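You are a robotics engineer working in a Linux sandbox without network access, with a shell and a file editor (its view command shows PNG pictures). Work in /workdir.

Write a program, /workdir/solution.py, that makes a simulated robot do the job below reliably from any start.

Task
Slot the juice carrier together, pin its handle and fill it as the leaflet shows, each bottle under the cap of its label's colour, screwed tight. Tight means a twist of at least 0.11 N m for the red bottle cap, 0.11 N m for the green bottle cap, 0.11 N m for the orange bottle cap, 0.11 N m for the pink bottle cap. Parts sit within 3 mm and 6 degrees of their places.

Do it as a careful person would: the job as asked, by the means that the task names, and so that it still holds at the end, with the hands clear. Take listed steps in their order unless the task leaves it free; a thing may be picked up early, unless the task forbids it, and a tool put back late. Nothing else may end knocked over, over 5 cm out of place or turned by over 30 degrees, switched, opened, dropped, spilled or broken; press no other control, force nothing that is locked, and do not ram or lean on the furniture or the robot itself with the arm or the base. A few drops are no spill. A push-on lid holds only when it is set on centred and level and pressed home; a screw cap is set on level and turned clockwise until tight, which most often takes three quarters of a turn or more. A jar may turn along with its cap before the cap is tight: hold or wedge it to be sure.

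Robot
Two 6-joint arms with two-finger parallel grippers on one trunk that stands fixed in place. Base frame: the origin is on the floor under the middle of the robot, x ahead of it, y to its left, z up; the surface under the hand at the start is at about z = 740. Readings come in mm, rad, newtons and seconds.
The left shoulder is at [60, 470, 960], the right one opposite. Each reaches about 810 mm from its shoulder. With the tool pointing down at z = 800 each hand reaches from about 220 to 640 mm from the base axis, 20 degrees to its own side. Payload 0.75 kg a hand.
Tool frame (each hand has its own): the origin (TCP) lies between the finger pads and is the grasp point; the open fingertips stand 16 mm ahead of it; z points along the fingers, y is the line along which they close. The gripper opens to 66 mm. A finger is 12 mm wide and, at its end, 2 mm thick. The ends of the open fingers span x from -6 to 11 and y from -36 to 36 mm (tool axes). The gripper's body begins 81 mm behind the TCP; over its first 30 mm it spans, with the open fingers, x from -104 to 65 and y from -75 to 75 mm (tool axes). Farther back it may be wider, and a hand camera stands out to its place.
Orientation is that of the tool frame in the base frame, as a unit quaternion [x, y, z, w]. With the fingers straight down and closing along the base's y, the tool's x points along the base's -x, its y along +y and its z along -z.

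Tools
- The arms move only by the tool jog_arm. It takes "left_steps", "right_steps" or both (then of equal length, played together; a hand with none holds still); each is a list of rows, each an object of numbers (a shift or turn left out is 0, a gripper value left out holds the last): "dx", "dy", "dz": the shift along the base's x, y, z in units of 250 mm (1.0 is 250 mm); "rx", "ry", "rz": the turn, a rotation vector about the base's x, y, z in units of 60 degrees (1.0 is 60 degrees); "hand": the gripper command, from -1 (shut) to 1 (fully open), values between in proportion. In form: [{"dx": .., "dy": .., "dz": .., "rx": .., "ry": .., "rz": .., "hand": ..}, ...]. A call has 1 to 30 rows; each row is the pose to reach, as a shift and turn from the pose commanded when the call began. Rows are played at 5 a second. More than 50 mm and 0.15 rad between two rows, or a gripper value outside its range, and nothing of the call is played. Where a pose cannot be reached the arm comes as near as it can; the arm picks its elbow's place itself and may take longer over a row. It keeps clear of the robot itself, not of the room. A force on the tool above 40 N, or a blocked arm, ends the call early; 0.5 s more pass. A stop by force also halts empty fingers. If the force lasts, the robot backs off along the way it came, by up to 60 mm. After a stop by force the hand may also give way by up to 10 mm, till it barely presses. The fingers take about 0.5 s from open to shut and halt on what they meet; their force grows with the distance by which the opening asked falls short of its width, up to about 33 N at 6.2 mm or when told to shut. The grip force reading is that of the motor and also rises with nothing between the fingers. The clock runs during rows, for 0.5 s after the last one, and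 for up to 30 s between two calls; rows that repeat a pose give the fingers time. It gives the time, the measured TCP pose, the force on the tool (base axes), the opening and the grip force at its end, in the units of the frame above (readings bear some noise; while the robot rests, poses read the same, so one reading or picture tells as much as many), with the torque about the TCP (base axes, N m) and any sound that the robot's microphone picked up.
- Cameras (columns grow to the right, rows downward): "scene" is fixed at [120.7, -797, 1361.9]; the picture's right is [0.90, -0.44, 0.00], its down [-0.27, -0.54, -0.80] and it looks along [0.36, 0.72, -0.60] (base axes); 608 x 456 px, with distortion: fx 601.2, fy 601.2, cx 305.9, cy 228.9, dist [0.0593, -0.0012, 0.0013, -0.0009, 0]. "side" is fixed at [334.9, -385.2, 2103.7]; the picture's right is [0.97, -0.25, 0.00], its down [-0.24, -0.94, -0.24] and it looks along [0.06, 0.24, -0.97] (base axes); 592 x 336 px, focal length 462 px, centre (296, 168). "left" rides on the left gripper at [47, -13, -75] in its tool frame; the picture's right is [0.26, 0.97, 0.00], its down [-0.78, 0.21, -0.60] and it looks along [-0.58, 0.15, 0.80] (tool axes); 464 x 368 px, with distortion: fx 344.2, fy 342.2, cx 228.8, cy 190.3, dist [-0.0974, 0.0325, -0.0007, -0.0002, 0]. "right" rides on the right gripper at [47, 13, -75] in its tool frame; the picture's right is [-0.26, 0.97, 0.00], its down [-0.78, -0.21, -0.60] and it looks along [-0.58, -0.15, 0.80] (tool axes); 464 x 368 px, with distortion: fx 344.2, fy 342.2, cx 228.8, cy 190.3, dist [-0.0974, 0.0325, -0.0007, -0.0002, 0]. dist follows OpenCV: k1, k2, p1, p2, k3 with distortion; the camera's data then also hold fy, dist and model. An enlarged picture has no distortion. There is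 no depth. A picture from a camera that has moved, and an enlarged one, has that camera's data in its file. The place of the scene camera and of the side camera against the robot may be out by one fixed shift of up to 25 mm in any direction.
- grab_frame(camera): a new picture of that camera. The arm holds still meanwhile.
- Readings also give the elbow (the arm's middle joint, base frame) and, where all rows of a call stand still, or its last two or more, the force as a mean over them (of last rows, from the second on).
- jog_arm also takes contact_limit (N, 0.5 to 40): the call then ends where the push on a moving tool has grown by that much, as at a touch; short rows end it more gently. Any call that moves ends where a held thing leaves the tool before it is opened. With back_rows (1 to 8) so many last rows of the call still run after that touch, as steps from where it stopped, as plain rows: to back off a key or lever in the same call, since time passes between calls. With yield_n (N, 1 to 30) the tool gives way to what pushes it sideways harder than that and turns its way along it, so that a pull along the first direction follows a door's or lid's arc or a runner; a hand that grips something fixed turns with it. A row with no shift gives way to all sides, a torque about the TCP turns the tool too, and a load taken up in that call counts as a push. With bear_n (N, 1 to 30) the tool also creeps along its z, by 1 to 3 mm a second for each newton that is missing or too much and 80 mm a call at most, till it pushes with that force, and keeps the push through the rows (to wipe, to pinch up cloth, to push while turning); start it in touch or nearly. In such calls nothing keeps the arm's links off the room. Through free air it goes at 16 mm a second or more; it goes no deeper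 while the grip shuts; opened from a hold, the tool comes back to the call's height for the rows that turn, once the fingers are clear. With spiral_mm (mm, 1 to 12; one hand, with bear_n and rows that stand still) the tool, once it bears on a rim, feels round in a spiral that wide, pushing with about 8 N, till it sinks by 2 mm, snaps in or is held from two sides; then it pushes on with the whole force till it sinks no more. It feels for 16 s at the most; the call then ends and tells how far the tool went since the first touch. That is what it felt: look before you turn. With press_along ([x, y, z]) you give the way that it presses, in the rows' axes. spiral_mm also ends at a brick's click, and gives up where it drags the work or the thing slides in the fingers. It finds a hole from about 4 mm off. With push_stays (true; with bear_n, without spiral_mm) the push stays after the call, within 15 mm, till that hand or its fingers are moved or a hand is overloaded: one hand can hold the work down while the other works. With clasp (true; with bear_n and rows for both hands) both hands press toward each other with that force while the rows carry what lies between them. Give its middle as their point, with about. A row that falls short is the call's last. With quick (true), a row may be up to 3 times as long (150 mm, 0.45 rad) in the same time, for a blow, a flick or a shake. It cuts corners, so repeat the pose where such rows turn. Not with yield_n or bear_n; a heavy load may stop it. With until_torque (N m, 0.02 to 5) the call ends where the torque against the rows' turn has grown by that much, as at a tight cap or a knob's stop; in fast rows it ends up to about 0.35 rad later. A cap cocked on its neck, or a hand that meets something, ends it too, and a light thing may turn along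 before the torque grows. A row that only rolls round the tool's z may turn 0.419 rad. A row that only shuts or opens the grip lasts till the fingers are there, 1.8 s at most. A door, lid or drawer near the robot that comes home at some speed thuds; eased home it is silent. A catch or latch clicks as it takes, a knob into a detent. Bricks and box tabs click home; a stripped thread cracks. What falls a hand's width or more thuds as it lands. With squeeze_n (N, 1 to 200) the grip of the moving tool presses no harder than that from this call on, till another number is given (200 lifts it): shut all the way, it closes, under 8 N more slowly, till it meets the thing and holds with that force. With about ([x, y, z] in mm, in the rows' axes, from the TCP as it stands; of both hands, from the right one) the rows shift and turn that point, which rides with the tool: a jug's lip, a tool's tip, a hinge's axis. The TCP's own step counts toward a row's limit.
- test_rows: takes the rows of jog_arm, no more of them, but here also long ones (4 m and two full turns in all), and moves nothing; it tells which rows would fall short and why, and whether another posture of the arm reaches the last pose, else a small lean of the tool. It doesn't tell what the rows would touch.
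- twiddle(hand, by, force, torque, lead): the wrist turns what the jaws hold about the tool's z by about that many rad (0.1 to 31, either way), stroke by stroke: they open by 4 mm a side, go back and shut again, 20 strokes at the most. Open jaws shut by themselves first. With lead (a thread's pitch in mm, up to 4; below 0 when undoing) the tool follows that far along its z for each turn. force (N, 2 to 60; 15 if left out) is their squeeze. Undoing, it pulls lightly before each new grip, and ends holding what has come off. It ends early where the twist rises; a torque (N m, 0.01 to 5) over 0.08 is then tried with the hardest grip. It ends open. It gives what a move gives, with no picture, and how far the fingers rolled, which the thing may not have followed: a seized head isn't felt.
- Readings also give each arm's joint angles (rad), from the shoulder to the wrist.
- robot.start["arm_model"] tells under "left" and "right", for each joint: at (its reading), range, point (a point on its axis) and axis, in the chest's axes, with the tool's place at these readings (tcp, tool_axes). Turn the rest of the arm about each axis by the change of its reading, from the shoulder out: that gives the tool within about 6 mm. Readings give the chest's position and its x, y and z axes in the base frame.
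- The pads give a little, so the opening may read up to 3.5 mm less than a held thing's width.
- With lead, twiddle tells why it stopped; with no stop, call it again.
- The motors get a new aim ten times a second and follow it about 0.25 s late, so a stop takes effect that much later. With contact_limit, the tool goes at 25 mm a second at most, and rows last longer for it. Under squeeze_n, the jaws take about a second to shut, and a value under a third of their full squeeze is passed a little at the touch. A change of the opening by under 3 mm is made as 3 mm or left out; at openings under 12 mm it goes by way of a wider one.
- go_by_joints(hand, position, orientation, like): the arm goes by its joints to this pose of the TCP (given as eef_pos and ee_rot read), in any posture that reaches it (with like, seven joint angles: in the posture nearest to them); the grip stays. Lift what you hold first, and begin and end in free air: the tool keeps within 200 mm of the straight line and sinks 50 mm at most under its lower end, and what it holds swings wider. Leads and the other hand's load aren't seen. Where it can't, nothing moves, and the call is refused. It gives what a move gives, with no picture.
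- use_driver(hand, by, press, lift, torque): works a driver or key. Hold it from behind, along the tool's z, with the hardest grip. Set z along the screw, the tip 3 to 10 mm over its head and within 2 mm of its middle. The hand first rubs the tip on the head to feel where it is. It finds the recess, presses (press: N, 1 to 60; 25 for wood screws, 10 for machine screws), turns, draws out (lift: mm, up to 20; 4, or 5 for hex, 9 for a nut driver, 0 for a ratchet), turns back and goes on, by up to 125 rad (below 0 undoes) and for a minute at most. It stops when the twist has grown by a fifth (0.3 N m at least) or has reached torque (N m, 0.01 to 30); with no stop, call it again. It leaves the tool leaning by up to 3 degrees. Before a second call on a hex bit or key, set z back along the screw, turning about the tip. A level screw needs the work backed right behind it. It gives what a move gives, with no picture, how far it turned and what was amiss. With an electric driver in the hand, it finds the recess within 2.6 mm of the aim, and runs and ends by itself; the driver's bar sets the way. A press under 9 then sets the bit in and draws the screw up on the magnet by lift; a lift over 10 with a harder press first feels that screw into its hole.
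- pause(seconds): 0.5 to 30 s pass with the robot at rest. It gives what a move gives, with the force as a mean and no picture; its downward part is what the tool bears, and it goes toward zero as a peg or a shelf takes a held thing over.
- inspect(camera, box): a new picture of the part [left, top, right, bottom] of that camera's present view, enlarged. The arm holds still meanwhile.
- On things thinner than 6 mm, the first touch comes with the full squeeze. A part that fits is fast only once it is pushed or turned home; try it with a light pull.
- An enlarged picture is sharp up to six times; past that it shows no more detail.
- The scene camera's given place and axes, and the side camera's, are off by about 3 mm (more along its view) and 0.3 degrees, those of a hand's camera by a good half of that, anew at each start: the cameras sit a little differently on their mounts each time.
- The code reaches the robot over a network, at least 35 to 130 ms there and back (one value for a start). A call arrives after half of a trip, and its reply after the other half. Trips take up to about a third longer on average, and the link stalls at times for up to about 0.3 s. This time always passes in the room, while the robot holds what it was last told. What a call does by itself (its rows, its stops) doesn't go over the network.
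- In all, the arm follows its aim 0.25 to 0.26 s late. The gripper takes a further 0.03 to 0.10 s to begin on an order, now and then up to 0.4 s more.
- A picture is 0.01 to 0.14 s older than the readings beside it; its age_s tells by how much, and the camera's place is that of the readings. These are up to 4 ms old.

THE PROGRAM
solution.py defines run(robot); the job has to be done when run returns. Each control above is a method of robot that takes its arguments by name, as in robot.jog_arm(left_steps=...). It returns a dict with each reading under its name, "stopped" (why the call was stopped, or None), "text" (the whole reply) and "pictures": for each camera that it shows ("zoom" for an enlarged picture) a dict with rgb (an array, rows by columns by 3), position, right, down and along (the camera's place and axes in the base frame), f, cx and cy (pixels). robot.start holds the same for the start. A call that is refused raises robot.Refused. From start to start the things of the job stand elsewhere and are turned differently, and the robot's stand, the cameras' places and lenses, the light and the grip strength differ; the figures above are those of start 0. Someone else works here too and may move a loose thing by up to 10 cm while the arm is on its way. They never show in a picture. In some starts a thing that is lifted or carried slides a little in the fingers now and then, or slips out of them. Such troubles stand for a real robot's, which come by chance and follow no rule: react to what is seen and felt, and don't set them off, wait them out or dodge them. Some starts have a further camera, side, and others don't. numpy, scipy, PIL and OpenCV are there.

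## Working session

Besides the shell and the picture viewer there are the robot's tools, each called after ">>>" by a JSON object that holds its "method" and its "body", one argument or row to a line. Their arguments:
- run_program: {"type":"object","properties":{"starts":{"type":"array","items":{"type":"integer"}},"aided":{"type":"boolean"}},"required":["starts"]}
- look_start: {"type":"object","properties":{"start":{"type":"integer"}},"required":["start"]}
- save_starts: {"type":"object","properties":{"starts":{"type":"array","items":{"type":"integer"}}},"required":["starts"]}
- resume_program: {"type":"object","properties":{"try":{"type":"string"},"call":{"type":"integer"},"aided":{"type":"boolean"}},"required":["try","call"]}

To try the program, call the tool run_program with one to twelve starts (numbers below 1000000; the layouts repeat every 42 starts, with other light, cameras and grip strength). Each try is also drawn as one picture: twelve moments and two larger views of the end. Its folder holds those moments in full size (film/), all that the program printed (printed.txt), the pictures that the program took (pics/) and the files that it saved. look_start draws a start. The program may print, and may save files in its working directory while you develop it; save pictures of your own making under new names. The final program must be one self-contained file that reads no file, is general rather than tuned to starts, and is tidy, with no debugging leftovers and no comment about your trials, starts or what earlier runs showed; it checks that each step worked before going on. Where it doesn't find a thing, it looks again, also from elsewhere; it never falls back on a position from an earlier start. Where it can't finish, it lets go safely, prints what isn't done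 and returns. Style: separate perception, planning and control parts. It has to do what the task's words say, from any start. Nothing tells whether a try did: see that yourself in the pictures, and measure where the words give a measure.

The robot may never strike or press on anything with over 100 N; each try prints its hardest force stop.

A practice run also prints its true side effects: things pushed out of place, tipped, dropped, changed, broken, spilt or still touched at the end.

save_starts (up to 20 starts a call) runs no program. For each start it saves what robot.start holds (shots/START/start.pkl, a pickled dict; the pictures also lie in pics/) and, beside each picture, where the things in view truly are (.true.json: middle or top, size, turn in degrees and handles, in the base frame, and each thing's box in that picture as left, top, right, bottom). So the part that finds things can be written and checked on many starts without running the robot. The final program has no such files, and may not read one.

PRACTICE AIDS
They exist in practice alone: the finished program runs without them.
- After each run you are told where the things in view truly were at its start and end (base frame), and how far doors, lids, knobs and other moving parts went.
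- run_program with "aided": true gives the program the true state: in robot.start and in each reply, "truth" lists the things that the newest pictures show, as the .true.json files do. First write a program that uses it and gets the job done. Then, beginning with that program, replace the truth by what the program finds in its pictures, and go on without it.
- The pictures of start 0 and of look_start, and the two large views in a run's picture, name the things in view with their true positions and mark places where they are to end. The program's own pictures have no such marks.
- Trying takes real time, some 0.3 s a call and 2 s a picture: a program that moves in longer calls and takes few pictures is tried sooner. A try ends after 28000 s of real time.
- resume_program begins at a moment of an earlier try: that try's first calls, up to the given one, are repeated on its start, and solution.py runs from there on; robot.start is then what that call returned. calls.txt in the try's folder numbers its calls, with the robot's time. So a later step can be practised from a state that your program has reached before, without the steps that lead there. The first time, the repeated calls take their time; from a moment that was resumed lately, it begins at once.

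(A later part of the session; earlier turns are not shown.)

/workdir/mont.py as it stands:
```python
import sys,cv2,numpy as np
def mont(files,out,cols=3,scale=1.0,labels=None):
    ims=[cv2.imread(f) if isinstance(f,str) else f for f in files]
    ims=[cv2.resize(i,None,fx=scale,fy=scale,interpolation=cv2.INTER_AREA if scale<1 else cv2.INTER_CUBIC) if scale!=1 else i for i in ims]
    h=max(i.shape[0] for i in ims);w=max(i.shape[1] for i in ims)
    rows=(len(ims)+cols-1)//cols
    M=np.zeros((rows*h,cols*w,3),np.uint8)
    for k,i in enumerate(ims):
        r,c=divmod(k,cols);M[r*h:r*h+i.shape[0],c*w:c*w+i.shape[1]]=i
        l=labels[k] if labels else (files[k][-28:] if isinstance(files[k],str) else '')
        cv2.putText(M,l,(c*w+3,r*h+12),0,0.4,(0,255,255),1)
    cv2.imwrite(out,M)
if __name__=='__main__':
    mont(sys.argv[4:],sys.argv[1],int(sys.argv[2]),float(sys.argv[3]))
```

```bash
cd /workdir; cat src/b_models.py
```

```text
from a_geometry import *
# ======================================================================== models


class Hull:
    """A convex solid: its corners, its planes and points along its edges."""

    def __init__(self, corners, planes, points, growth=0.0):
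        self.corners, self.planes, self.points, self.growth = corners, planes, points, growth
        self.centre = (corners.min(0) + corners.max(0)) / 2
        self.radius = np.linalg.norm(corners - self.centre, axis=1).max() + 2 * growth

    @staticmethod
    def round(corners, step=3.5):
        corners = np.array(corners, float)
        hull = ConvexHull(corners)
        planes = np.unique(hull.equations.round(5), axis=0)
        points = [corners[hull.vertices]]
        for i, (face, beside) in enumerate(zip(hull.simplices, hull.neighbors)):
            for k, j in enumerate(beside):
                if j > i and hull.equations[i, :3] @ hull.equations[j, :3] < .99:
                    a, b = corners[np.delete(face, k)]
                    points.append(np.linspace(a, b, int(np.linalg.norm(b - a) / step) + 2)[1:-1])
        return Hull(corners[hull.vertices], planes, np.vstack(points))

    def moved(self, T):
        normals = self.planes[:, :3] @ T[:3, :3].T
        planes = np.c_[normals, self.planes[:, 3] - normals @ T[:3, 3]]
        return Hull(apply(T, self.corners), planes, apply(T, self.points), self.growth)

    def grown(self, by):
        return Hull(self.corners, self.planes - [0, 0, 0, by], self.points, self.growth + by)

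    def distance(self, points):
        """Lower bound of the distance of points from the solid, negative inside."""
        return (points @ self.planes[:, :3].T + self.planes[:, 3]).max(-1)


def block(xs, ys, zs, step=3.5):
    return Hull.round(list(itertools.product(xs, ys, zs)), step)


def ring(radius, z, count=12):
    angle = np.arange(count) * 2 * np.pi / count
    return np.c_[radius * np.cos(angle), radius * np.sin(angle), np.full(count, z)]


def turned(profile, step=3.5):
    return Hull.round(np.vstack([ring(r, z) for r, z in profile]), step)


def rod(a, b, radius):
    along = unit(b - a)
    side = unit(np.cross(along, X if abs(along[0]) < .9 else Y))
    T = pose(np.c_[side, np.cross(along, side), along], a)
    ends = np.vstack([ring(radius, z, 6) for z in (0, np.linalg.norm(b - a))])
    return Hull.round(apply(T, ends), 20)


def edge(a, b, face, other=None, weight=1.0, step=3.0):
    """Marks along an edge: point, direction, normals of the two faces, weight."""
    a, b = np.array(a, float), np.array(b, float)
    length = np.linalg.norm(b - a)
    margin = min(1.0, length / 3)
    count = max(1, round((length - 2 * margin) / step))
    along = (np.arange(count) + .5) / count * (length - 2 * margin) + margin
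    rest = np.r_[unit(b - a), face, face if other is None else other, weight]
    return np.c_[a + along[:, None] * unit(b - a), np.tile(rest, (count, 1))]


def box_edges(xs, ys, zs, step=3.0, weight=1.0):
    spans, marks = (xs, ys, zs), []
    for axis, i, j in itertools.product(range(3), (0, 1), (0, 1)):
        u, v = (axis + 1) % 3, (axis + 2) % 3
        ends = np.zeros((2, 3))
        ends[:, axis], ends[:, u], ends[:, v] = spans[axis], spans[u][i], spans[v][j]
        marks.append(edge(*ends, np.eye(3)[u] * (2 * i - 1), np.eye(3)[v] * (2 * j - 1), weight, step))
    return marks


def moved_marks(marks, T):
    turned_vectors = (marks[:, 3:12].reshape(-1, 3) @ T[:3, :3].T).reshape(-1, 9)
    return np.c_[apply(T, marks[:, :3]), turned_vectors, marks[:, 12]]


class Shape:
    """What a thing looks like (marks on its edges) and what room it takes (hulls).

    The outline of a round part depends on where it is seen from, so such parts
    are kept as lathes: a pose and a profile of (radius, height) about its z.
    """

    def __init__(self, marks, hulls, lathes=()):
        self.fixed = np.vstack([np.zeros((0, 13))] + list(marks))
        self.hulls, self.lathes = list(hulls), list(lathes)
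        self.corners = np.vstack([h.corners for h in self.hulls])

    def plus(self, other, T):
        return Shape([self.fixed, moved_marks(other.fixed, T)],
                     self.hulls + [h.moved(T) for h in other.hulls],
                     self.lathes + [(T @ L, profile) for L, profile in other.lathes])

    def marks(self, eye):
        marks = [self.fixed]
        for T, profile in self.lathes:
            e = apply(inv(T), eye)
            for (r0, z0), (r1, z1) in zip(profile, profile[1:]):
                out, up = unit(np.array([z1 - z0, r0 - r1], float))
                cosine = (out * r0 - up * (e[2] - z0)) / (out * np.hypot(e[0], e[1]) + 1e-9)
                if abs(cosine) < 1 and z1 - z0 > 3:
                    for angle in np.arctan2(e[1], e[0]) + np.array([-1, 1]) * np.arccos(cosine):
                        radial = np.array([np.cos(angle), np.sin(angle), 0])
                        a, b = radial * r0 + Z * z0, radial * r1 + Z * z1
                        marks.append(moved_marks(edge(a, b, unit(e - a), step=2), T))
        return np.vstack(marks)


def rim(radius, z, below, above, weight=1.0):
    """Marks round a circle; its two faces are given as (outward, upward) normals."""
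    radial = ring(1, 0, int(radius * 2.5))
    return np.c_[radial * radius + Z * z, np.cross(Z, radial), radial * below[0] + Z * below[1],
                 radial * above[0] + Z * above[1], np.full(len(radial), weight)]


DECK = 16.0             # top of the carrier's floor
PITCH = 52.0            # between slots, and between notches
WALL = 50.0             # height of the cross and side boards
HANDLE_TOP = 138.0
FORK_X, FORK_Y, FORK_TOP = 84.0, 11.4, 44.0
PIN_Z = 30.2
BOTTLE_TOP = 95.5
CAP_TOP = 15.0
RACK_TOP = 13.5
ROUND = ('bottle', 'cap')


def floor_shape():
    marks, hulls = [], [block((-102, 102), (-68, 68), (0, DECK))]
    for s in (-1, 1):
        marks += [edge([-94, s * 68, DECK], [94, s * 68, DECK], Z, s * Y),
                  edge([s * 102, -60, DECK], [s * 102, 60, DECK], Z, s * X)]
        for x in (-PITCH, 0, PITCH):
            marks += [edge([x + s * 3.2, -33, DECK - 1], [x + s * 3.2, 33, DECK - 1], unit(Z - s * X)),
                      edge([x - 2.5, s * 35.25, DECK - 1], [x + 2.5, s * 35.25, DECK - 1], unit(Z - s * Y),
                           step=1.5)]
        for t in (-1, 1):
            xs, ys = sorted([s * 73, s * 95]), sorted([t * 3.35, t * FORK_Y])
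            hulls.append(block(xs, ys, (DECK, FORK_TOP)))
            for (x, i), (y, j) in itertools.product(zip(xs, (-1, 1)), zip(ys, (-1, 1))):
                marks.append(edge([x, y, DECK], [x, y, FORK_TOP - 2], i * X, j * Y))
            x, y = s * FORK_X, t * FORK_Y
            marks += [edge([x - 9, y, FORK_TOP], [x + 9, y, FORK_TOP], Z, t * Y),
                      edge([x - 9, y, DECK], [x + 9, y, DECK], t * Y)]
            for k in (-3.25, 3.25):
                marks += [edge([x - 3, y, PIN_Z + k], [x + 3, y, PIN_Z + k], t * Y, step=1),
                          edge([x + k, y, PIN_Z - 3], [x + k, y, PIN_Z + 3], t * Y, step=1)]
    hulls[0] = block((-102, 102), (-68, 68), (0, DECK - 1))
    return Shape(marks, hulls)


def board_shape(outlines, solids):
    """A 6 mm board in its x-z plane; outlines run with the wood on their left."""
    marks = []
    for outline in outlines:
        corners = [np.array([x, 0.0, z]) for x, z in outline]
        normals = [np.cross(Y, unit(b - a)) for a, b in zip(corners, corners[1:] + corners[:1])]
        for k, (a, b) in enumerate(zip(corners, corners[1:] + corners[:1])):
            marks += [edge(a + 3 * s * Y, b + 3 * s * Y, s * Y, normals[k]) for s in (-1, 1)]
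            if normals[k] @ normals[k - 1] < .7:
                marks.append(edge(a - 3 * Y, a + 3 * Y, normals[k - 1], normals[k], step=1.5))
    return Shape(marks, [Hull.round([(x, y, z) for x, z in solid for y in (-3, 3)]) for solid in solids])


def notches(z, way):
    """Outline of the three notches in the edge at height z, cut upward (1) or downward (-1)."""
    cut = [(-5.25, 0), (-3.25, 4), (-3.25, 25), (3.25, 25), (3.25, 4), (5.25, 0)]
    return [(way * (centre + x), z + way * depth) for centre in (-PITCH, 0, PITCH) for x, depth in cut]


def rectangle(half, low, high):
    return [(-half, low), (half, low), (half, high), (-half, high)]


def cross_shape():
    outline = [(-63, 0), (-35, 0), (-35, -8), (35, -8), (35, 0), (63, 0), (63, WALL - 4), (61, WALL)]
    outline += notches(WALL, -1) + [(-61, WALL), (-63, WALL - 4)]
    return board_shape([outline], [rectangle(63, 0, WALL), rectangle(35, -8, 0)])


def side_shape():
    return board_shape([[(-63, 0)] + notches(0, 1) + [(63, 0), (63, WALL), (-63, WALL)]],
                       [rectangle(63, 0, WALL)])


def handle_shape():
    top = [(96, 0), (96, WALL), (38, HANDLE_TOP), (-38, HANDLE_TOP), (-96, WALL), (-96, 0)]
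    window = rectangle(40, HANDLE_TOP - 38, HANDLE_TOP - 16)[::-1]
    return board_shape([notches(0, 1) + top, window], [top])


def pin_shape():
    """Origin in the middle of the head, shaft along x."""
    T = spin(Y * np.pi / 2)
    profile = [(3, 8), (3, 37)]
    return Shape(box_edges((-8, 8), (-8, 8), (-8, 8), 2),
                 [block((-8, 8), (-8, 8), (-8, 8)), turned(profile + [(2, 39)]).moved(T)], [(T, profile)])


def bottle_shape():
    body, neck = [(19, 0), (19, 66), (13, 80)], [(13, 80), (13, BOTTLE_TOP - 2)]
    marks = [rim(19, 1, (1, 0), (1, 0), .5), rim(13, 80, (1, 0), (1, 0)),
             rim(11.5, BOTTLE_TOP, (.7, .7), (0, 1), .5)]
    return Shape(marks, [turned(body), turned(neck + [(11.5, BOTTLE_TOP)])],
                 [(np.eye(4), body), (np.eye(4), neck)])


def cap_shape():
    profile = [(15, 0), (15, CAP_TOP - 1)]
    return Shape([rim(15, 0, (1, 0), (1, 0)), rim(14.5, CAP_TOP - .5, (1, 0), (0, 1))],
                 [turned(profile + [(14, CAP_TOP)])], [(np.eye(4), profile)])


def rack_shape():
    return Shape(box_edges((-102.5, 102.5), (-101.5, 101.5), (0, RACK_TOP), 6, .3),
                 [block((-103, 103), (-102, 102), (0, RACK_TOP), 8)])


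def leaflet_shape():
    """A sheet that leans back on its stand; origin under the middle of its lower edge."""
    corners = apply(spin(Y * 30 * DEG), [[0, -210, 0], [0, 210, 0], [0, 210, 297], [0, -210, 297]]) + 2 * Z
    face = rot(Y * 30 * DEG) @ -X
    marks = [edge(a, b, face, -face, step=8) for a, b in zip(corners, np.roll(corners, 1, 0))]
    return Shape(marks, [Hull.round(np.vstack([corners, corners[2:] * [1, 1, 0]]), 20)])


SHAPES = {'floor': floor_shape(), 'cross': cross_shape(), 'side': side_shape(), 'handle': handle_shape(),
          'pin': pin_shape(), 'bottle': bottle_shape(), 'cap': cap_shape(), 'rack': rack_shape(),
          'leaflet': leaflet_shape(), 'stranger': Shape([], [turned([(25, 0), (25, 90)], 8)])}

# Where the boards stand in the rack.
RACK_PLACES = [(kind, shift(0, 34 * k - 85, RACK_TOP if kind == 'cross' else 4.7))
               for k, kind in enumerate(['cross'] * 3 + ['side'] * 2 + ['handle'])]

# Where the parts belong, in the frame of the floor, whose label is on its -y face.
CROSS_PLACES = [flat(x, 0, np.pi / 2, DECK) for x in (-PITCH, 0, PITCH)]
SIDE_PLACES = [flat(0, y, 0, DECK) for y in (-PITCH, PITCH)]
HANDLE_PLACE = flat(0, 0, 0, DECK)
PIN_PLACES = [flat(x, -FORK_Y - 8, np.pi / 2, PIN_Z) for x in (-FORK_X, FORK_X)]
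CELLS = {colour: flat(x * PITCH / 2, y * PITCH / 2, -y * np.pi / 2, DECK)
         for colour, x, y in (('orange', -1, 1), ('pink', 1, 1), ('red', -1, -1), ('green', 1, -1))}

# Sections of a finger in the tool's frame: z, least and greatest x, inner and outer face.
FINGER_SECTIONS = [(16, -4, 8, 0, 2), (0, -9, 13, 0, 9.5), (-30, -19, 22, 4, 23), (-55, -27, 30, 7.5, 27),
                   (-74, -27, 30, 7.5, 27)]
FINGERS = [Hull.round([(x, s * y, z) for z, *rest in FINGER_SECTIONS for x in rest[:2] for y in rest[2:]])
           for s in (-1, 1)]
PALM = [block((-35, 24), (-76, 76), (-99, -74), 5), block((-115, -58), (-26, 26), (-137, -96), 6),
        block((-58, 24), (-28, 28), (-230, -99), 10), block((24, 66), (-36, 36), (-95, -68), 6)]


def fingers(width):
    return [finger.moved(shift(0, s * width / 2, 0)) for s, finger in zip((-1, 1), FINGERS)]


def gripper(width):
    return fingers(width) + [hull.grown(3) for hull in PALM]


def arm_solids(chain, q, width):
    (shoulder, _, elbow, wrist, *_), _, T = chain.links(q)
    links = [rod(shoulder - 130 * Z, shoulder + 30 * Z, 85), rod(shoulder, elbow, 55), rod(elbow, wrist, 42)]
    return links + [hull.moved(T) for hull in fingers(width) + PALM]


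class Thing:
    """A thing of the job, or an obstacle, with its pose as last seen."""

    def __init__(self, kind, T, colour=None, shape=None):
        self.kind, self.T, self.colour = kind, T, colour
        self.shape = shape or SHAPES[kind]
        self.loose = kind in ('bottle', 'cap', 'pin')

    def __repr__(self):
        return f'{self.colour} {self.kind}' if self.colour else self.kind

    def hulls(self):
        return [h.moved(self.T) for h in self.shape.hulls]
```

```bash
cd /workdir; cat src/c_vision.py
```

```text
from b_models import *
# ======================================================================== perception: pictures


def spread(mm, degrees):
    """Expected error of a pose, per axis of a twist."""
    return np.r_[np.broadcast_to(mm, 3), np.broadcast_to(degrees, 3) * DEG]


def hidden(points, eye, hulls):
    """Which points have a solid between them and the eye."""
    out = np.zeros(len(points), bool)
    sights = eye - points
    lengths = np.linalg.norm(sights, axis=1)
    for hull in hulls:
        offset = hull.centre - points
        along = np.clip((offset * sights).sum(1) / lengths, 0, lengths)
        near = np.flatnonzero(~out & ((offset ** 2).sum(1) - along ** 2 < hull.radius ** 2))
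        if len(near):
            depth = -(points[near] @ hull.planes[:, :3].T + hull.planes[:, 3] + .2)
            rate = sights[near] @ hull.planes[:, :3].T
            t = depth / np.where(np.abs(rate) < 1e-9, 1e-9, rate)
            entering = rate <= -1e-9
            out[near] = np.where(entering, t, 0).max(1).clip(0) < np.where(entering, 1, t).min(1).clip(None, 1)
    return out


# Colours after white balance: range of hue (degrees), of saturation, and of value against the table's.
COLOURS = {'red': ((-7, 9), (.2, 1), (.1, 9)), 'pink': ((-40, -8), (.2, 1), (.3, 9)),
           'orange': ((20, 34), (.56, 1), (.4, 9)), 'green': ((50, 135), (.2, 1), (.2, 9)),
           'brown': ((13, 26), (.2, .6), (.15, 1.1)), 'wood': ((27, 42), (.18, .54), (.2, 9)),
           'plain': ((-999, 999), (-1, .16), (.55, 9)), 'vivid': ((-999, 999), (.3, 1), (.25, 9))}


class View:
    """One picture, the pose of its camera, and the solids of the robot in front of it."""

    def __init__(self, picture, camera, joints=None, white=None):
        self.camera, self.joints, self.white = camera, joints, white
        self.rgb = np.ascontiguousarray(picture['rgb'][..., :3])
        self.size = np.array(self.rgb.shape[1::-1])
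        self.f = np.array([picture['f'], picture.get('fy') or picture['f']])
        self.c = np.array([picture['cx'], picture['cy']]) - .5
        self.dist = np.zeros(5) if picture.get('dist') is None else np.array(picture['dist'], float)
        U, _, V = np.linalg.svd(np.c_[picture['right'], picture['down'], picture['along']])
        self.given = self.T = pose(U @ V, picture['position'])
        self.blockers = []
        self.doubt = spread(.3, .1)
        self.image = cv2.GaussianBlur(np.log(self.rgb.astype(np.float32) + 20), (0, 0), .6)
        self._directions, self._hsv, self._colours = None, None, {}

    def project(self, points):
        """Pixels of points given in the camera's frame."""
        u = points[..., :2] / np.maximum(points[..., 2:], 1e-3)
        k1, k2, p1, p2, k3 = self.dist
        x, y = u[..., :1].clip(-2, 2), u[..., 1:].clip(-2, 2)
        r = np.minimum(x * x + y * y, 1.5)
        skew = np.concatenate([2 * p1 * x * y + p2 * (r + 2 * x * x), p1 * (r + 2 * y * y) + 2 * p2 * x * y], -1)
        return (u * (1 + r * (k1 + r * (k2 + r * k3))) + skew) * self.f + self.c

    def pixels(self, points):
        return self.project(apply(inv(self.T), points))

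    def inside(self, pixels, border=3):
        return ((pixels > border) & (pixels < self.size - 1 - border)).all(-1)

    def scale(self, point):
        """Pixels per mm at a point."""
        return self.f[0] / max(apply(inv(self.T), point)[2], 20)

    def sees(self, points, others=()):
        local = apply(inv(self.T), points)
        ok = self.inside(self.project(local)) & (local[:, 2] > 5)
        ok[ok] = ~hidden(points[ok], self.T[:3, 3], list(others) + self.blockers)
        return ok

    def marks(self, shape, T, others=()):
        """The marks of a shape, in its own frame, that the picture should show."""
        eye = apply(inv(T), self.T[:3, 3])
        marks = shape.marks(eye)
        sight = unit(eye - marks[:, :3])
        marks = marks[np.maximum((sight * marks[:, 6:9]).sum(1), (sight * marks[:, 9:12]).sum(1)) > 0]
        marks = marks[~hidden(marks[:, :3], eye, shape.hulls)]
        return marks[self.sees(apply(T, marks[:, :3]), others)]

    def normals(self, marks, T):
        """Pixels of marks and the picture's directions across them; T leads into the camera's frame."""
        points = apply(T, marks[:, :3])
        pixels = self.project(points)
        along = unit(self.project(points + .1 * marks[:, 3:6] @ T[:3, :3].T) - pixels)
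        return pixels, along[:, ::-1] * [-1, 1]

    def edges_near(self, pixels, normals, radius):
        """Offsets and trust of the four strongest edges across each mark."""
        t = np.arange(-radius - 1, radius + 1.01, .5)
        profile = 0
        for aside in (-1.5, 0, 1.5):
            grid = (pixels + aside * normals[:, ::-1] * [-1, 1])[:, None] + t[:, None] * normals[:, None]
            profile = profile + cv2.remap(self.image, grid.astype(np.float32), None, cv2.INTER_LINEAR,
                                          borderMode=cv2.BORDER_REPLICATE) / 3
        change = profile[:, 2:] - profile[:, :-2]
        grey = change.mean(2)
        g = np.sqrt(grey ** 2 + 4 * ((change - grey[..., None]) ** 2).mean(2))
        before, here, after = g[:, :-2], g[:, 1:-1], g[:, 2:]
        peak = (here > before) & (here >= after)
        offset = np.where(peak, t[2:-2] + .25 * (before - after) / np.minimum(before - 2 * here + after, -1e-9), 0)
        best = np.argsort(-here * peak, 1)[:, :4]
        strength = np.take_along_axis(here * peak, best, 1)
        trust = strength ** 2 / (strength ** 2 + .04 ** 2) * np.sqrt(strength / (strength[:, :1] + 1e-6))
        return np.take_along_axis(offset, best, 1), trust

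    def blocked(self):
        """Mask of the pixels that the robot covers."""
        mask = np.zeros(self.rgb.shape[:2], np.uint8)
        for hull in self.blockers:
            points = apply(inv(self.T), hull.points)
            points = points[(points[:, 2] > 5) & (np.abs(points[:, :2]).max(1) < 4 * points[:, 2])]
            if len(points) > 2:
                outline = cv2.convexHull(self.project(points).clip(-9999, 9999).astype(np.int32))
                cv2.fillConvexPoly(mask, outline, 1)
        return cv2.dilate(mask, np.ones((11, 11))) > 0

    def colour(self, name):
        """How well each pixel has a colour, from 0 to 1."""
        if self._hsv is None:
            rgb = cv2.GaussianBlur(self.rgb.astype(np.float32), (0, 0), .8)
            if self.white is None:
                high, low = rgb.max(2), rgb.min(2)
                grey = (high - low < .25 * high) & (high > .6 * np.percentile(high, 80))
                self.white = np.median(rgb[grey], 0) if grey.any() else np.full(3, 128)
            hue, saturation, value = cv2.split(cv2.cvtColor(np.float32(rgb / self.white), cv2.COLOR_RGB2HSV))
            self._hsv = wrap(hue - 90, 360) + 90, saturation * value / (value + .1), value
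        if name not in self._colours:
            self._colours[name] = np.min([(np.minimum(channel - low, high - channel) / soft + .5).clip(0, 1)
                                          for channel, (low, high), soft
                                          in zip(self._hsv, COLOURS[name], (4, .08, .15))], 0)
        return self._colours[name]

    def directions(self, blur):
        """For eight directions, how near each pixel is to an edge that faces that way."""
        if self._directions is None:
            gx, gy = (cv2.Sobel(self.image, cv2.CV_32F, dx, 1 - dx, scale=1 / 8) for dx in (1, 0))

            def product(a, b):
                return 4 * (a * b).mean(2) - 3 * a.mean(2) * b.mean(2)

            xx, yy, xy = product(gx, gx), product(gy, gy), product(gx, gy)
            cosine, sine = np.array([xx - yy, 2 * xy]) / (xx + yy + .03 ** 2)
            self._directions = [np.float32(np.maximum(cosine * np.cos(a) + sine * np.sin(a), 0) ** 2)
                                for a in np.arange(8) * np.pi / 4]
        blocked, kernel = self.blocked(), np.ones((2 * int(blur / 2) + 1,) * 2)
        maps = np.array([cv2.GaussianBlur(cv2.dilate(m, kernel), (0, 0), blur) for m in self._directions])
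        maps -= maps[:, ~blocked].mean() if not blocked.all() else 0
        maps[:, blocked] = 0
        return maps


def sample(image, pixels, layer=None):
    """Values of a map at pixels, nought outside it."""
    height, width = image.shape[-2:]
    x, y = np.moveaxis(np.rint(pixels.clip(-1, 9999)).astype(int), -1, 0)
    inside = (x >= 0) & (y >= 0) & (x < width) & (y < height)
    index = (y.clip(0, height - 1), x.clip(0, width - 1))
    return inside * image[index if layer is None else (layer,) + index]


def seek(views, shape, T, axes, others=()):
    """The pose whose edges the pictures bear out best; axes holds the values to try per twist axis."""
    offsets = np.array(list(itertools.product(*[np.atleast_1d(a) for a in axes])), float)
    turns = Rotation.from_rotvec(offsets[:, 3:]).as_matrix()
    step = max([np.diff(a).min() for a in axes[:3] if np.size(a) > 1] + [1.0])
    score = np.zeros(len(offsets))
    for view in views:
        marks = view.marks(shape, T, others)
        if len(marks) < 8:
            continue
        marks = marks[::len(marks) // 150 + 1]
        into = inv(view.T) @ T
        normals = view.normals(marks, into)[1]
        layers = np.rint(np.arctan2(normals[:, 1], normals[:, 0]) / (np.pi / 8)).astype(int) % 8
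        maps = view.directions(np.clip(.5 * step * view.scale(T[:3, 3]), 1, 8))
        points = marks[:, :3] @ turns.transpose(0, 2, 1) + offsets[:, None, :3]
        score += sample(maps, view.project(apply(into, points)), layers) @ marks[:, 12]
    return T @ twist(offsets[score.argmax()])


def steps(reach, step):
    count = int(np.ceil(reach / step))
    return np.arange(-count, count + 1) * step


class Fit:
    """One shape to be fitted: its pose, how far that may be out, and how well it then matches."""

    def __init__(self, shape, T, doubt, seen_by=None):
        self.shape, self.T, self.doubt, self.seen_by = shape, T, doubt, seen_by
        self.match, self.count, self.covariance = 0.0, 0, np.diag(doubt ** 2)


def align(views, fits, others=(), reach=3.0):
    """Moves shapes and cameras, each within its doubt, till the edges match; reach is in mm."""
    doubts = np.concatenate([item.doubt for item in fits + views])
    starts = [item.T for item in fits + views]
    x = np.zeros(len(doubts))
    for share in (1, .6, .35, .2, .1):
        solids = [[h.moved(fit.T) for h in fit.shape.hulls] for fit in fits]
        pairs = []
        for (i, fit), (j, view) in itertools.product(enumerate(fits), enumerate(views, len(fits))):
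            if fit.seen_by is None or view in fit.seen_by:
                rest = [h for k, hulls in enumerate(solids) if k != i for h in hulls]
                marks = view.marks(fit.shape, fit.T, rest + list(others))
                if len(marks):
                    pixels, normals = view.normals(marks, inv(view.T) @ fit.T)
                    scale = view.scale(apply(fit.T, marks[:, :3].mean(0)))
                    radius = np.ceil(np.clip(reach * share * scale, max(2, .5 * scale), 30))
                    pairs.append((i, j, marks, pixels, normals, radius, scale,
                                  *view.edges_near(pixels, normals, radius)))
        for _ in range(3):
            H, b = np.eye(len(x)), -x
            matched = np.zeros((len(fits), 2))
            for i, j, marks, pixels, normals, radius, scale, offsets, trust in pairs:
                fit, view = fits[i], views[j - len(fits)]
                T = inv(view.T) @ fit.T
                points = apply(T, marks[:, :3])
                misses = offsets - ((view.project(points) - pixels) * normals).sum(1, keepdims=True)
                belief = trust * np.exp(-.5 * (misses / (radius / 3)) ** 2)
                belief /= belief.sum(1, keepdims=True) + .1
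                weight = belief.sum(1)
                miss = (belief * misses).sum(1) / (weight + 1e-9)
                matched[i] += (weight > .5) @ marks[:, 12], marks[:, 12].sum()
                weight = weight * marks[:, 12] / (1.2 ** 2 + (.5 * scale) ** 2)
                g = normals * view.f
                g = np.c_[g, -(g * points[:, :2]).sum(1) / points[:, 2]] / points[:, 2:]
                own = g @ T[:3, :3]
                index = np.r_[6 * i:6 * i + 6, 6 * j:6 * j + 6]
                J = np.c_[own, np.cross(marks[:, :3], own), -g, -np.cross(points, g)] * doubts[index]
                H[np.ix_(index, index)] += J.T @ (J * weight[:, None])
                b[index] += J.T @ (weight * miss)
            x = x + np.linalg.solve(H, b)
            for item, start, change in zip(fits + views, starts, (x * doubts).reshape(-1, 6)):
                item.T = start @ twist(change)
    covariance = np.linalg.inv(H) * np.outer(doubts, doubts)
    for i, fit in enumerate(fits):
        fit.count = matched[i, 1]
        fit.match = matched[i, 0] / max(fit.count, 10)
        fit.covariance = covariance[6 * i:6 * i + 6, 6 * i:6 * i + 6]
    for view, start in zip(views, starts[len(fits):]):
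        view.T = start


class Calibration:
    """Errors of the arms and true places of the cameras, found from sightings of the carrier."""

    ARM_DOUBT = np.r_[.02, .008, .008, .045, .03, .045, spread([5, 5, 3], [.3, .3, .01]), spread(1.3, .2)]
    FIXED_DOUBT = spread(15, .35)

    def __init__(self):
        self.errors = {side: np.zeros(18) for side in SIDES}
        self.chains = dict(NOMINAL)
        self.places, self.sightings = [], []

    def camera_pose(self, camera, given, joints):
        """Where a camera truly is: a fixed one from its given pose, a hand's from the arm's joints."""
        if camera not in SIDES:
            return given @ twist(self.errors.setdefault(camera, np.zeros(6)))
        return self.chains[camera].tool(joints) @ self.chains[camera].mount

    def count(self, camera):
        return sum(sighting[0] == camera for sighting in self.sightings)

    def add(self, view, fit):
        """Notes a free fit of the carrier, which stands at the last of the places."""
        noise = spread(.35, .12) if view.camera in SIDES else spread(.2, .05)
        root = np.linalg.cholesky(np.linalg.inv(fit.covariance + np.diag(noise ** 2))).T
        self.sightings.append((view.camera, view.given, view.joints, len(self.places) - 1, inv(view.T) @ fit.T, root))

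    def solve(self, rounds=4):
        """Robust least squares; returns how far each sighting is from agreeing, in sigmas."""
        cameras = list(self.errors)
        starts = dict(zip(cameras, np.cumsum([0] + [len(self.errors[c]) for c in cameras])))
        prior = np.concatenate([self.ARM_DOUBT if c in SIDES else self.FIXED_DOUBT for c in cameras])
        size = len(prior) + 3 * len(self.places)
        for _ in range(rounds):
            H, b, misses = np.eye(size) * 1e-5, np.zeros(size), []
            H[:len(prior), :len(prior)] += np.diag(prior ** -2)
            b[:len(prior)] = -np.concatenate([self.errors[c] for c in cameras]) / prior ** 2
            for camera, given, joints, place, seen, root in self.sightings:
                C, P = self.camera_pose(camera, given, joints), flat(*self.places[place])
                motions = motions_of(C, P[:3, 3])
                if camera in SIDES:
                    chain = self.chains[camera]
                    motions = np.vstack([chain.jacobian(joints, P[:3, 3]).T, motions_of(chain.foot, P[:3, 3]), motions])
                J = np.zeros((size, 6))
                J[starts[camera]:][:len(motions)] = motions
                J[len(prior) + 3 * place:][:3] = -np.eye(6)[[0, 1, 5]]
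                J = root @ (J.reshape(-1, 3) @ P[:3, :3]).reshape(size, 6).T
                miss = root @ untwist(inv(P) @ C @ seen)
                misses.append(np.linalg.norm(miss) / 6 ** .5)
                weight = 1 / (1 + (misses[-1] / 3) ** 2)
                H += weight * J.T @ J
                b -= weight * J.T @ miss
            change = np.linalg.solve(H, b)
            for c in cameras:
                self.errors[c] = self.errors[c] + change[starts[c]:][:len(self.errors[c])]
            self.chains.update({side: Chain(side, self.errors[side]) for side in SIDES})
            self.places = list(self.places + change[len(prior):].reshape(-1, 3))
        return np.array(misses)


def motions_of(frame, point):
    """How a point and its axes move under each of the six twists of a frame that carries it."""
    axes = frame[:3, :3].T
    return np.block([[axes, 0 * axes], [np.cross(axes, point - frame[:3, 3]), axes]])
```

```bash
cd /workdir; cat src/d_find.py; cat dbg.py ld.py
```

```text
from c_vision import *
# ======================================================================== perception: finding things

WORK_AREA = ((170, 820), (-600, 420))


def grid(xs, ys, step, yaws=(0,)):
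    """Places (x, y, yaw) all over a rectangle."""
    axes = [np.arange(low, high + .01, step) for low, high in (xs, ys)]
    return np.stack(np.meshgrid(*axes, yaws, indexing='ij'), -1).reshape(-1, 3)


def around(T, reach):
    return [(centre - reach, centre + reach) for centre in T[:2, 3]]


def mirrored(*points):
    return [(x * s, y * t, z) for x, y, z in points for s in (1, -1) for t in (1, -1)]


def both_sides(*points):
    return [(x, y * s, z) for x, y, z in points for s in (1, -1)]


def template(kind, colour=None):
    """Patches of (colour, weight, points) that tell a thing; round things face the camera with their x."""
    return {
        'floor': [('brown', 1, [(26, 0, DECK)] + mirrored((88, 54, DECK), (26, 54, DECK), (66, 25, DECK))),
                  ('brown', -1, mirrored((118, 30, DECK), (70, 86, DECK), (20, 86, DECK)))],
        'rack': [('red', .6, [(0, 34, 45)] + [(x, y, 52) for x in (-50, 0, 50) for y in (17, 51)]),
                 ('wood', .2, [(x, y, 60) for x in (-26, 26) for y in (-85, -51, -17)]),
                 ('wood', .2, [(x, 85, z) for x, z in ((-50, 80), (50, 80), (0, 90), (0, 135))]),
                 ('red', -.5, [(x, y, 50) for x in (-85, 85) for y in (17, 51)])],
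        'bottle': [(colour, 1, [(16, 0, 72), (19, 0, 63), (19, 0, 10)] + both_sides((10, 11, 72), (13, 13, 62))),
                   (colour, -.5, both_sides((0, 28, 30), (0, 28, 65)) + [(32, 0, 0)]),
                   ('vivid', -.7, [(0, 0, BOTTLE_TOP), (13, 0, 89)])],
        'cap': [(colour, 1, [(0, 0, CAP_TOP)] + mirrored((8, 8, CAP_TOP)) + [(15, 0, 6)]),
                (colour, -1.3, both_sides((0, 23, 8), (18, 18, 0), (-17, 17, CAP_TOP)) + [(-24, 0, CAP_TOP)])],
        'pin': [('red', 1, [(0, 0, 8)] + mirrored((3, 3, 10))),
                ('red', -1.3, both_sides((0, 16, 8), (13, 13, 0), (-13, 13, 16)) + [(-18, 0, 16)])],
        'shaft': [('wood', 1, [(x, 0, 8) for x in (24, 16, 20, 28, 32, 35)]),
                  ('wood', -1, both_sides((20, 8, 8), (30, 8, 8)))],
        'stranger': [('vivid', 1, [(0, 0, z) for z in (50, 10, 30, 70, 85)]),
                     ('vivid', -.3, both_sides((0, 32, 30), (0, 34, 70)))],
    }[kind]


def patch_points(places, points, eye=None):
    """Points of a patch at each of many places; given an eye, the patch faces it."""
    x, y, yaw = places.T[:, :, None]
    if eye is not None:
        yaw = np.arctan2(eye[1] - y, eye[0] - x)
    u, v, z = np.array(points, float).T
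    return np.stack(np.broadcast_arrays(x + u * np.cos(yaw) - v * np.sin(yaw),
                                        y + u * np.sin(yaw) + v * np.cos(yaw), TABLE + z), -1)


def votes(views, places, patches, others=(), facing=False, sceptic=.7):
    """How well the colours at each place bear a template out, over the views that show the place."""
    def colours(view, rows, colour, points):
        points = patch_points(places[rows], points, view.T[:3, 3] if facing else None)
        return sample(view.colour(colour), view.pixels(points)).mean(1)

    everywhere, (colour, _, points) = np.arange(len(places)), patches[0]
    hints = sum(colours(view, everywhere, colour, points[:1]) for view in views)
    rows = np.flatnonzero(hints > min(1.2, .2 * len(views)))
    total, count = np.zeros(len(places)), np.full(len(places), sceptic)
    for view in views:
        first = patch_points(places[rows], points[:1], view.T[:3, 3] if facing else None)[:, 0]
        seen = rows[view.sees(first, others)]
        total[seen] += sum(weight * colours(view, seen, name, patch) for name, weight, patch in patches)
        count[seen] += 1
    return total / count


def peaks(places, scores, least, apart, most):
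    """The best places that lie apart from each other, with their scores."""
    found, scores = [], scores.copy()
    while len(found) < most and len(scores) and scores.max() > least:
        best = scores.argmax()
        found.append((places[best], scores[best]))
        scores[np.linalg.norm(places[:, :2] - places[best, :2], axis=1) < apart] = -1
    return found


def solids(things, but=()):
    return [hull for thing in things if thing not in but for hull in thing.hulls()]


def refine(views, thing, others, reach=4.0):
    """Fits a thing that stands on the table to the edges near it; returns how well it matches."""
    turns = 0 if thing.kind in ROUND else reach * 1.5
    fit = Fit(thing.shape, thing.T, spread([reach, reach, .5], [0, 0, turns]))
    align(views, [fit], others, reach)
    thing.T = fit.T
    return fit.match


def best_fitting(views, candidates, others, least):
    """Refines each candidate and gives the one that matches best, or None."""
    matches = [refine(views, thing, others) for thing in candidates]
    return candidates[np.argmax(matches)] if matches and max(matches) > least else None


def nearest_views(views, point, others, count=8):
    """The views that show a point, the sharpest first."""
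    return sorted((v for v in views if v.sees(point[None], others)[0]), key=lambda v: -v.scale(point))[:count]


def find_floor(views, area=WORK_AREA, yaws=np.arange(12) * 15 * DEG):
    """Rough pose of the floor by its colour, up to half a turn, or None."""
    places = grid(*area, 10, yaws)
    found = peaks(places, votes(views, places, template('floor'), sceptic=.2), .25, 100, 1)
    return flat(*found[0][0]) if found else None


def label_side(views, T, others):
    """Positive where the floor's bright label is on its -y face, negative where it is on the other."""
    total, count = 0.0, 1.0
    middle = [(x, -68.3, z) for x in np.arange(-24, 37, 4) for z in (5.5, 8, 10.5)]
    ends = [(x * s, -68.3, z) for x in (52, 62, 72, 82) for s in (-1, 1) for z in (5.5, 8, 10.5)]
    for way, face in ((1, T), (-1, T @ spin(Z * np.pi))):
        for view in views:
            centre = apply(face, middle).mean(0)
            height = -face[:3, 1] @ unit(view.T[:3, 3] - centre) * view.scale(centre) * DECK
            patches = [p[view.sees(p, others)] for p in (apply(face, middle), apply(face, ends))]
            if height > 4 and min(map(len, patches)) > 10:
                label, wood = (np.median(sample(view.image[..., 1], view.pixels(p))) for p in patches)
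                weight = min(height / 10, 1)
                total, count = total + weight * way * np.clip((label - wood) / .2 - 1, -1, 1), count + weight
    return total / count


def find_rack(views, others):
    """The rack and its boards in their order, or None."""
    loaded = SHAPES['rack']
    for kind, place in RACK_PLACES:
        loaded = loaded.plus(SHAPES[kind], place)
    places = grid(*WORK_AREA, 12, np.arange(24) * 15 * DEG)
    candidates = []
    for place, _ in peaks(places, votes(views, places, template('rack'), others), .25, 40, 3):
        views = nearest_views(views, np.r_[place[:2], TABLE + 60], others)
        T = seek(views, loaded, flat(*place), [steps(20, 4), steps(20, 4), 0, 0, 0, steps(.2, .04)], others)
        candidates.append(Thing('rack', T, shape=loaded))
    rack = best_fitting(views, candidates, others, .7)
    return rack and [Thing('rack', rack.T)] + [Thing(kind, rack.T @ place) for kind, place in RACK_PLACES]


def find_leaflet(views, others):
    shape, candidates = SHAPES['leaflet'], []
    for y in (-200, -60, 80, 220):
        T = seek(views, shape, flat(690, y), [steps(150, 10), steps(80, 10), 0, 0, 0, steps(.15, .05)], others)
        T = seek(views, shape, T, [steps(12, 3), steps(12, 3), 0, 0, 0, steps(.04, .02)], others)
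        candidates.append(Thing('leaflet', T))
    return best_fitting(views, candidates, others, .6)


def find_table(views, things):
    """The x of the table's front edge and the y of its left edge; where unseen, as far as things stand."""
    corners = np.vstack([apply(thing.T, thing.shape.corners) for thing in things if thing.kind != 'leaflet'])
    (front, _, _), (_, left, _), (x, y, _) = corners.min(0), corners.max(0), np.median(corners, 0)
    edges, others = [], solids(things)
    for axis, places in enumerate([grid((front - 200, front), (y, y), 4),
                                   grid((x, x), (left, left + 200), 4, [-np.pi / 2])]):
        bands = [patch_points(places, [(u, v, 0) for v in np.arange(-200, 201, 40)]) for u in (10, -10)]
        total, count = 0, 1.0
        for view in views:
            seen = np.all([view.sees(band.reshape(-1, 3), others).reshape(band.shape[:2]) for band in bands], 0)
            inner, outer = (sample(view.colour('plain'), view.pixels(band)) for band in bands)
            total, count = total + (seen * (inner - outer)).sum(1), count + seen.sum(1)
        score = np.convolve(total / count, np.ones(5) / 5, 'same')
        edges.append(places[score.argmax(), axis] if score.max() > .25 else (front, left)[axis])
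    return edges


def find_pin(views, place, others):
    """The pin whose head lies at a place, turned the way that its shaft shows."""
    places = np.c_[np.tile(place[:2], (72, 1)), np.arange(72) * 5 * DEG]
    shaft = votes(views, places, template('shaft'), others)
    candidates = []
    for yaw in places[shaft.argmax(), 2] + np.arange(4) * np.pi / 2:
        T = flat(*place[:2], yaw, TABLE + 8)
        T = seek(views, SHAPES['pin'], T, [steps(4.5, 1.5), steps(4.5, 1.5), 0, 0, 0, steps(.3, .05)], others)
        candidates.append(Thing('pin', T))
    return best_fitting(views, candidates, others, 0)


def find_loose(views, kind, colour, others, area=WORK_AREA):
    """The likeliest bottle, cap or pin that stands on the table within an area, and how sure it is."""
    places = grid(*area, 4)
    best = None, 0.0
    for place, score in peaks(places, votes(views, places, template(kind, colour), others, True), .25, 25, 3):
        near = nearest_views(views, np.r_[place[:2], TABLE + (70 if kind == 'bottle' else 12)], others, 6)
        thing = find_pin(near, place, others) if kind == 'pin' else Thing(kind, flat(*place), colour)
        sure = score * refine(near, thing, others) if thing and near else 0
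        if sure > best[1]:
            best = thing, sure
    return best


def find_strangers(views, things):
    """Other upright things, which only have to be kept clear of."""
    places, others = grid(*WORK_AREA, 6), solids(things)
    points = np.c_[places[:, :2], np.full(len(places), TABLE + 12)]
    places = places[np.min([hull.distance(points) for hull in others], 0) > 30]
    scores = votes(views, places, template('stranger'), others, facing=True, sceptic=1.2)
    return [Thing('stranger', flat(*place)) for place, _ in peaks(places, scores, .62, 55, 8)]
from ld import *
from c_vision import *
def mkview(p,cal):
    h=p['cam'];v=View(p,h);v.p=p;v.joints=NOMINAL[h].solve(v.given@inv(NOMINAL[h].mount)) if h in SIDES else None;repose(v,cal);return v
def repose(v,cal):
    h=v.camera;v.T=cal.camera_pose(h,v.given,v.joints)
    if h in SIDES: v.blockers=[f.moved(v.T@inv(cal.chains[h].mount)).grown(1.5) for f in fingers(v.p['r'][h+'_gripper_width'])]
def draw(v,items,k=2,im=None,col=(0,255,0),others=(),gamma=1):
    if im is None: im=cv2.resize(np.ascontiguousarray(v.rgb[:,:,::-1]),None,fx=k,fy=k,interpolation=cv2.INTER_CUBIC);im=(255*(im/255)**gamma).astype(np.uint8)
    for sh,T in items:
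        m=v.marks(sh,T,others)
        for u in v.pixels(apply(T,m[:,:3])): cv2.circle(im,tuple(np.round((u+.5)*k-.5).astype(int)),0 if k<2 else 1,col,-1)
    return im
def truths(D):
    out=[]
    for t in list(D['truth'])+[t for p in D['log'] for t in p['reply'].get('truth',[])]:
        if not any(o['name']==t['name'] and o['centre']==t['centre'] for o in out): out.append(t)
    return out
def tpose(t): return flat(*t['centre'][:2],t['yaw']*DEG,t['foot_top_z'][0])
def scene12(s):
    D=load(12,s);cal=pickle.load(open('cal12.pkl','rb'))[s];tr=truths(D);F=[t for t in tr if 'floor' in t['name']][0]
    A=flat(*cal.places[0])@inv(tpose(F));A=shift(flat(*cal.places[0])[:3,3]-tpose(F)[:3,3])
    for t in tr: t['T']=A@tpose(t)
    return [mkview(p,cal) for p in D['log']],tr,cal
import pickle,sys,cv2,glob,numpy as np
sys.path[:0]=['/workdir/src']
from mont import mont
def load(run,start='*'):
    D=pickle.load(open(glob.glob(f'/workdir/runs/{run:03d}_start{start}/log.pkl')[0],'rb'))
    for p in (D['log'] if isinstance(D,dict) else D):
        if 'png' in p: p['rgb']=cv2.imdecode(p['png'],1)
    return D
def bgr(p): return np.ascontiguousarray(p['rgb'][:,:,::-1])
S12=[0,1,4,8,11,14,17,21,24,27,28,31]
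np.set_printoptions(precision=1,suppress=True,linewidth=200)
```

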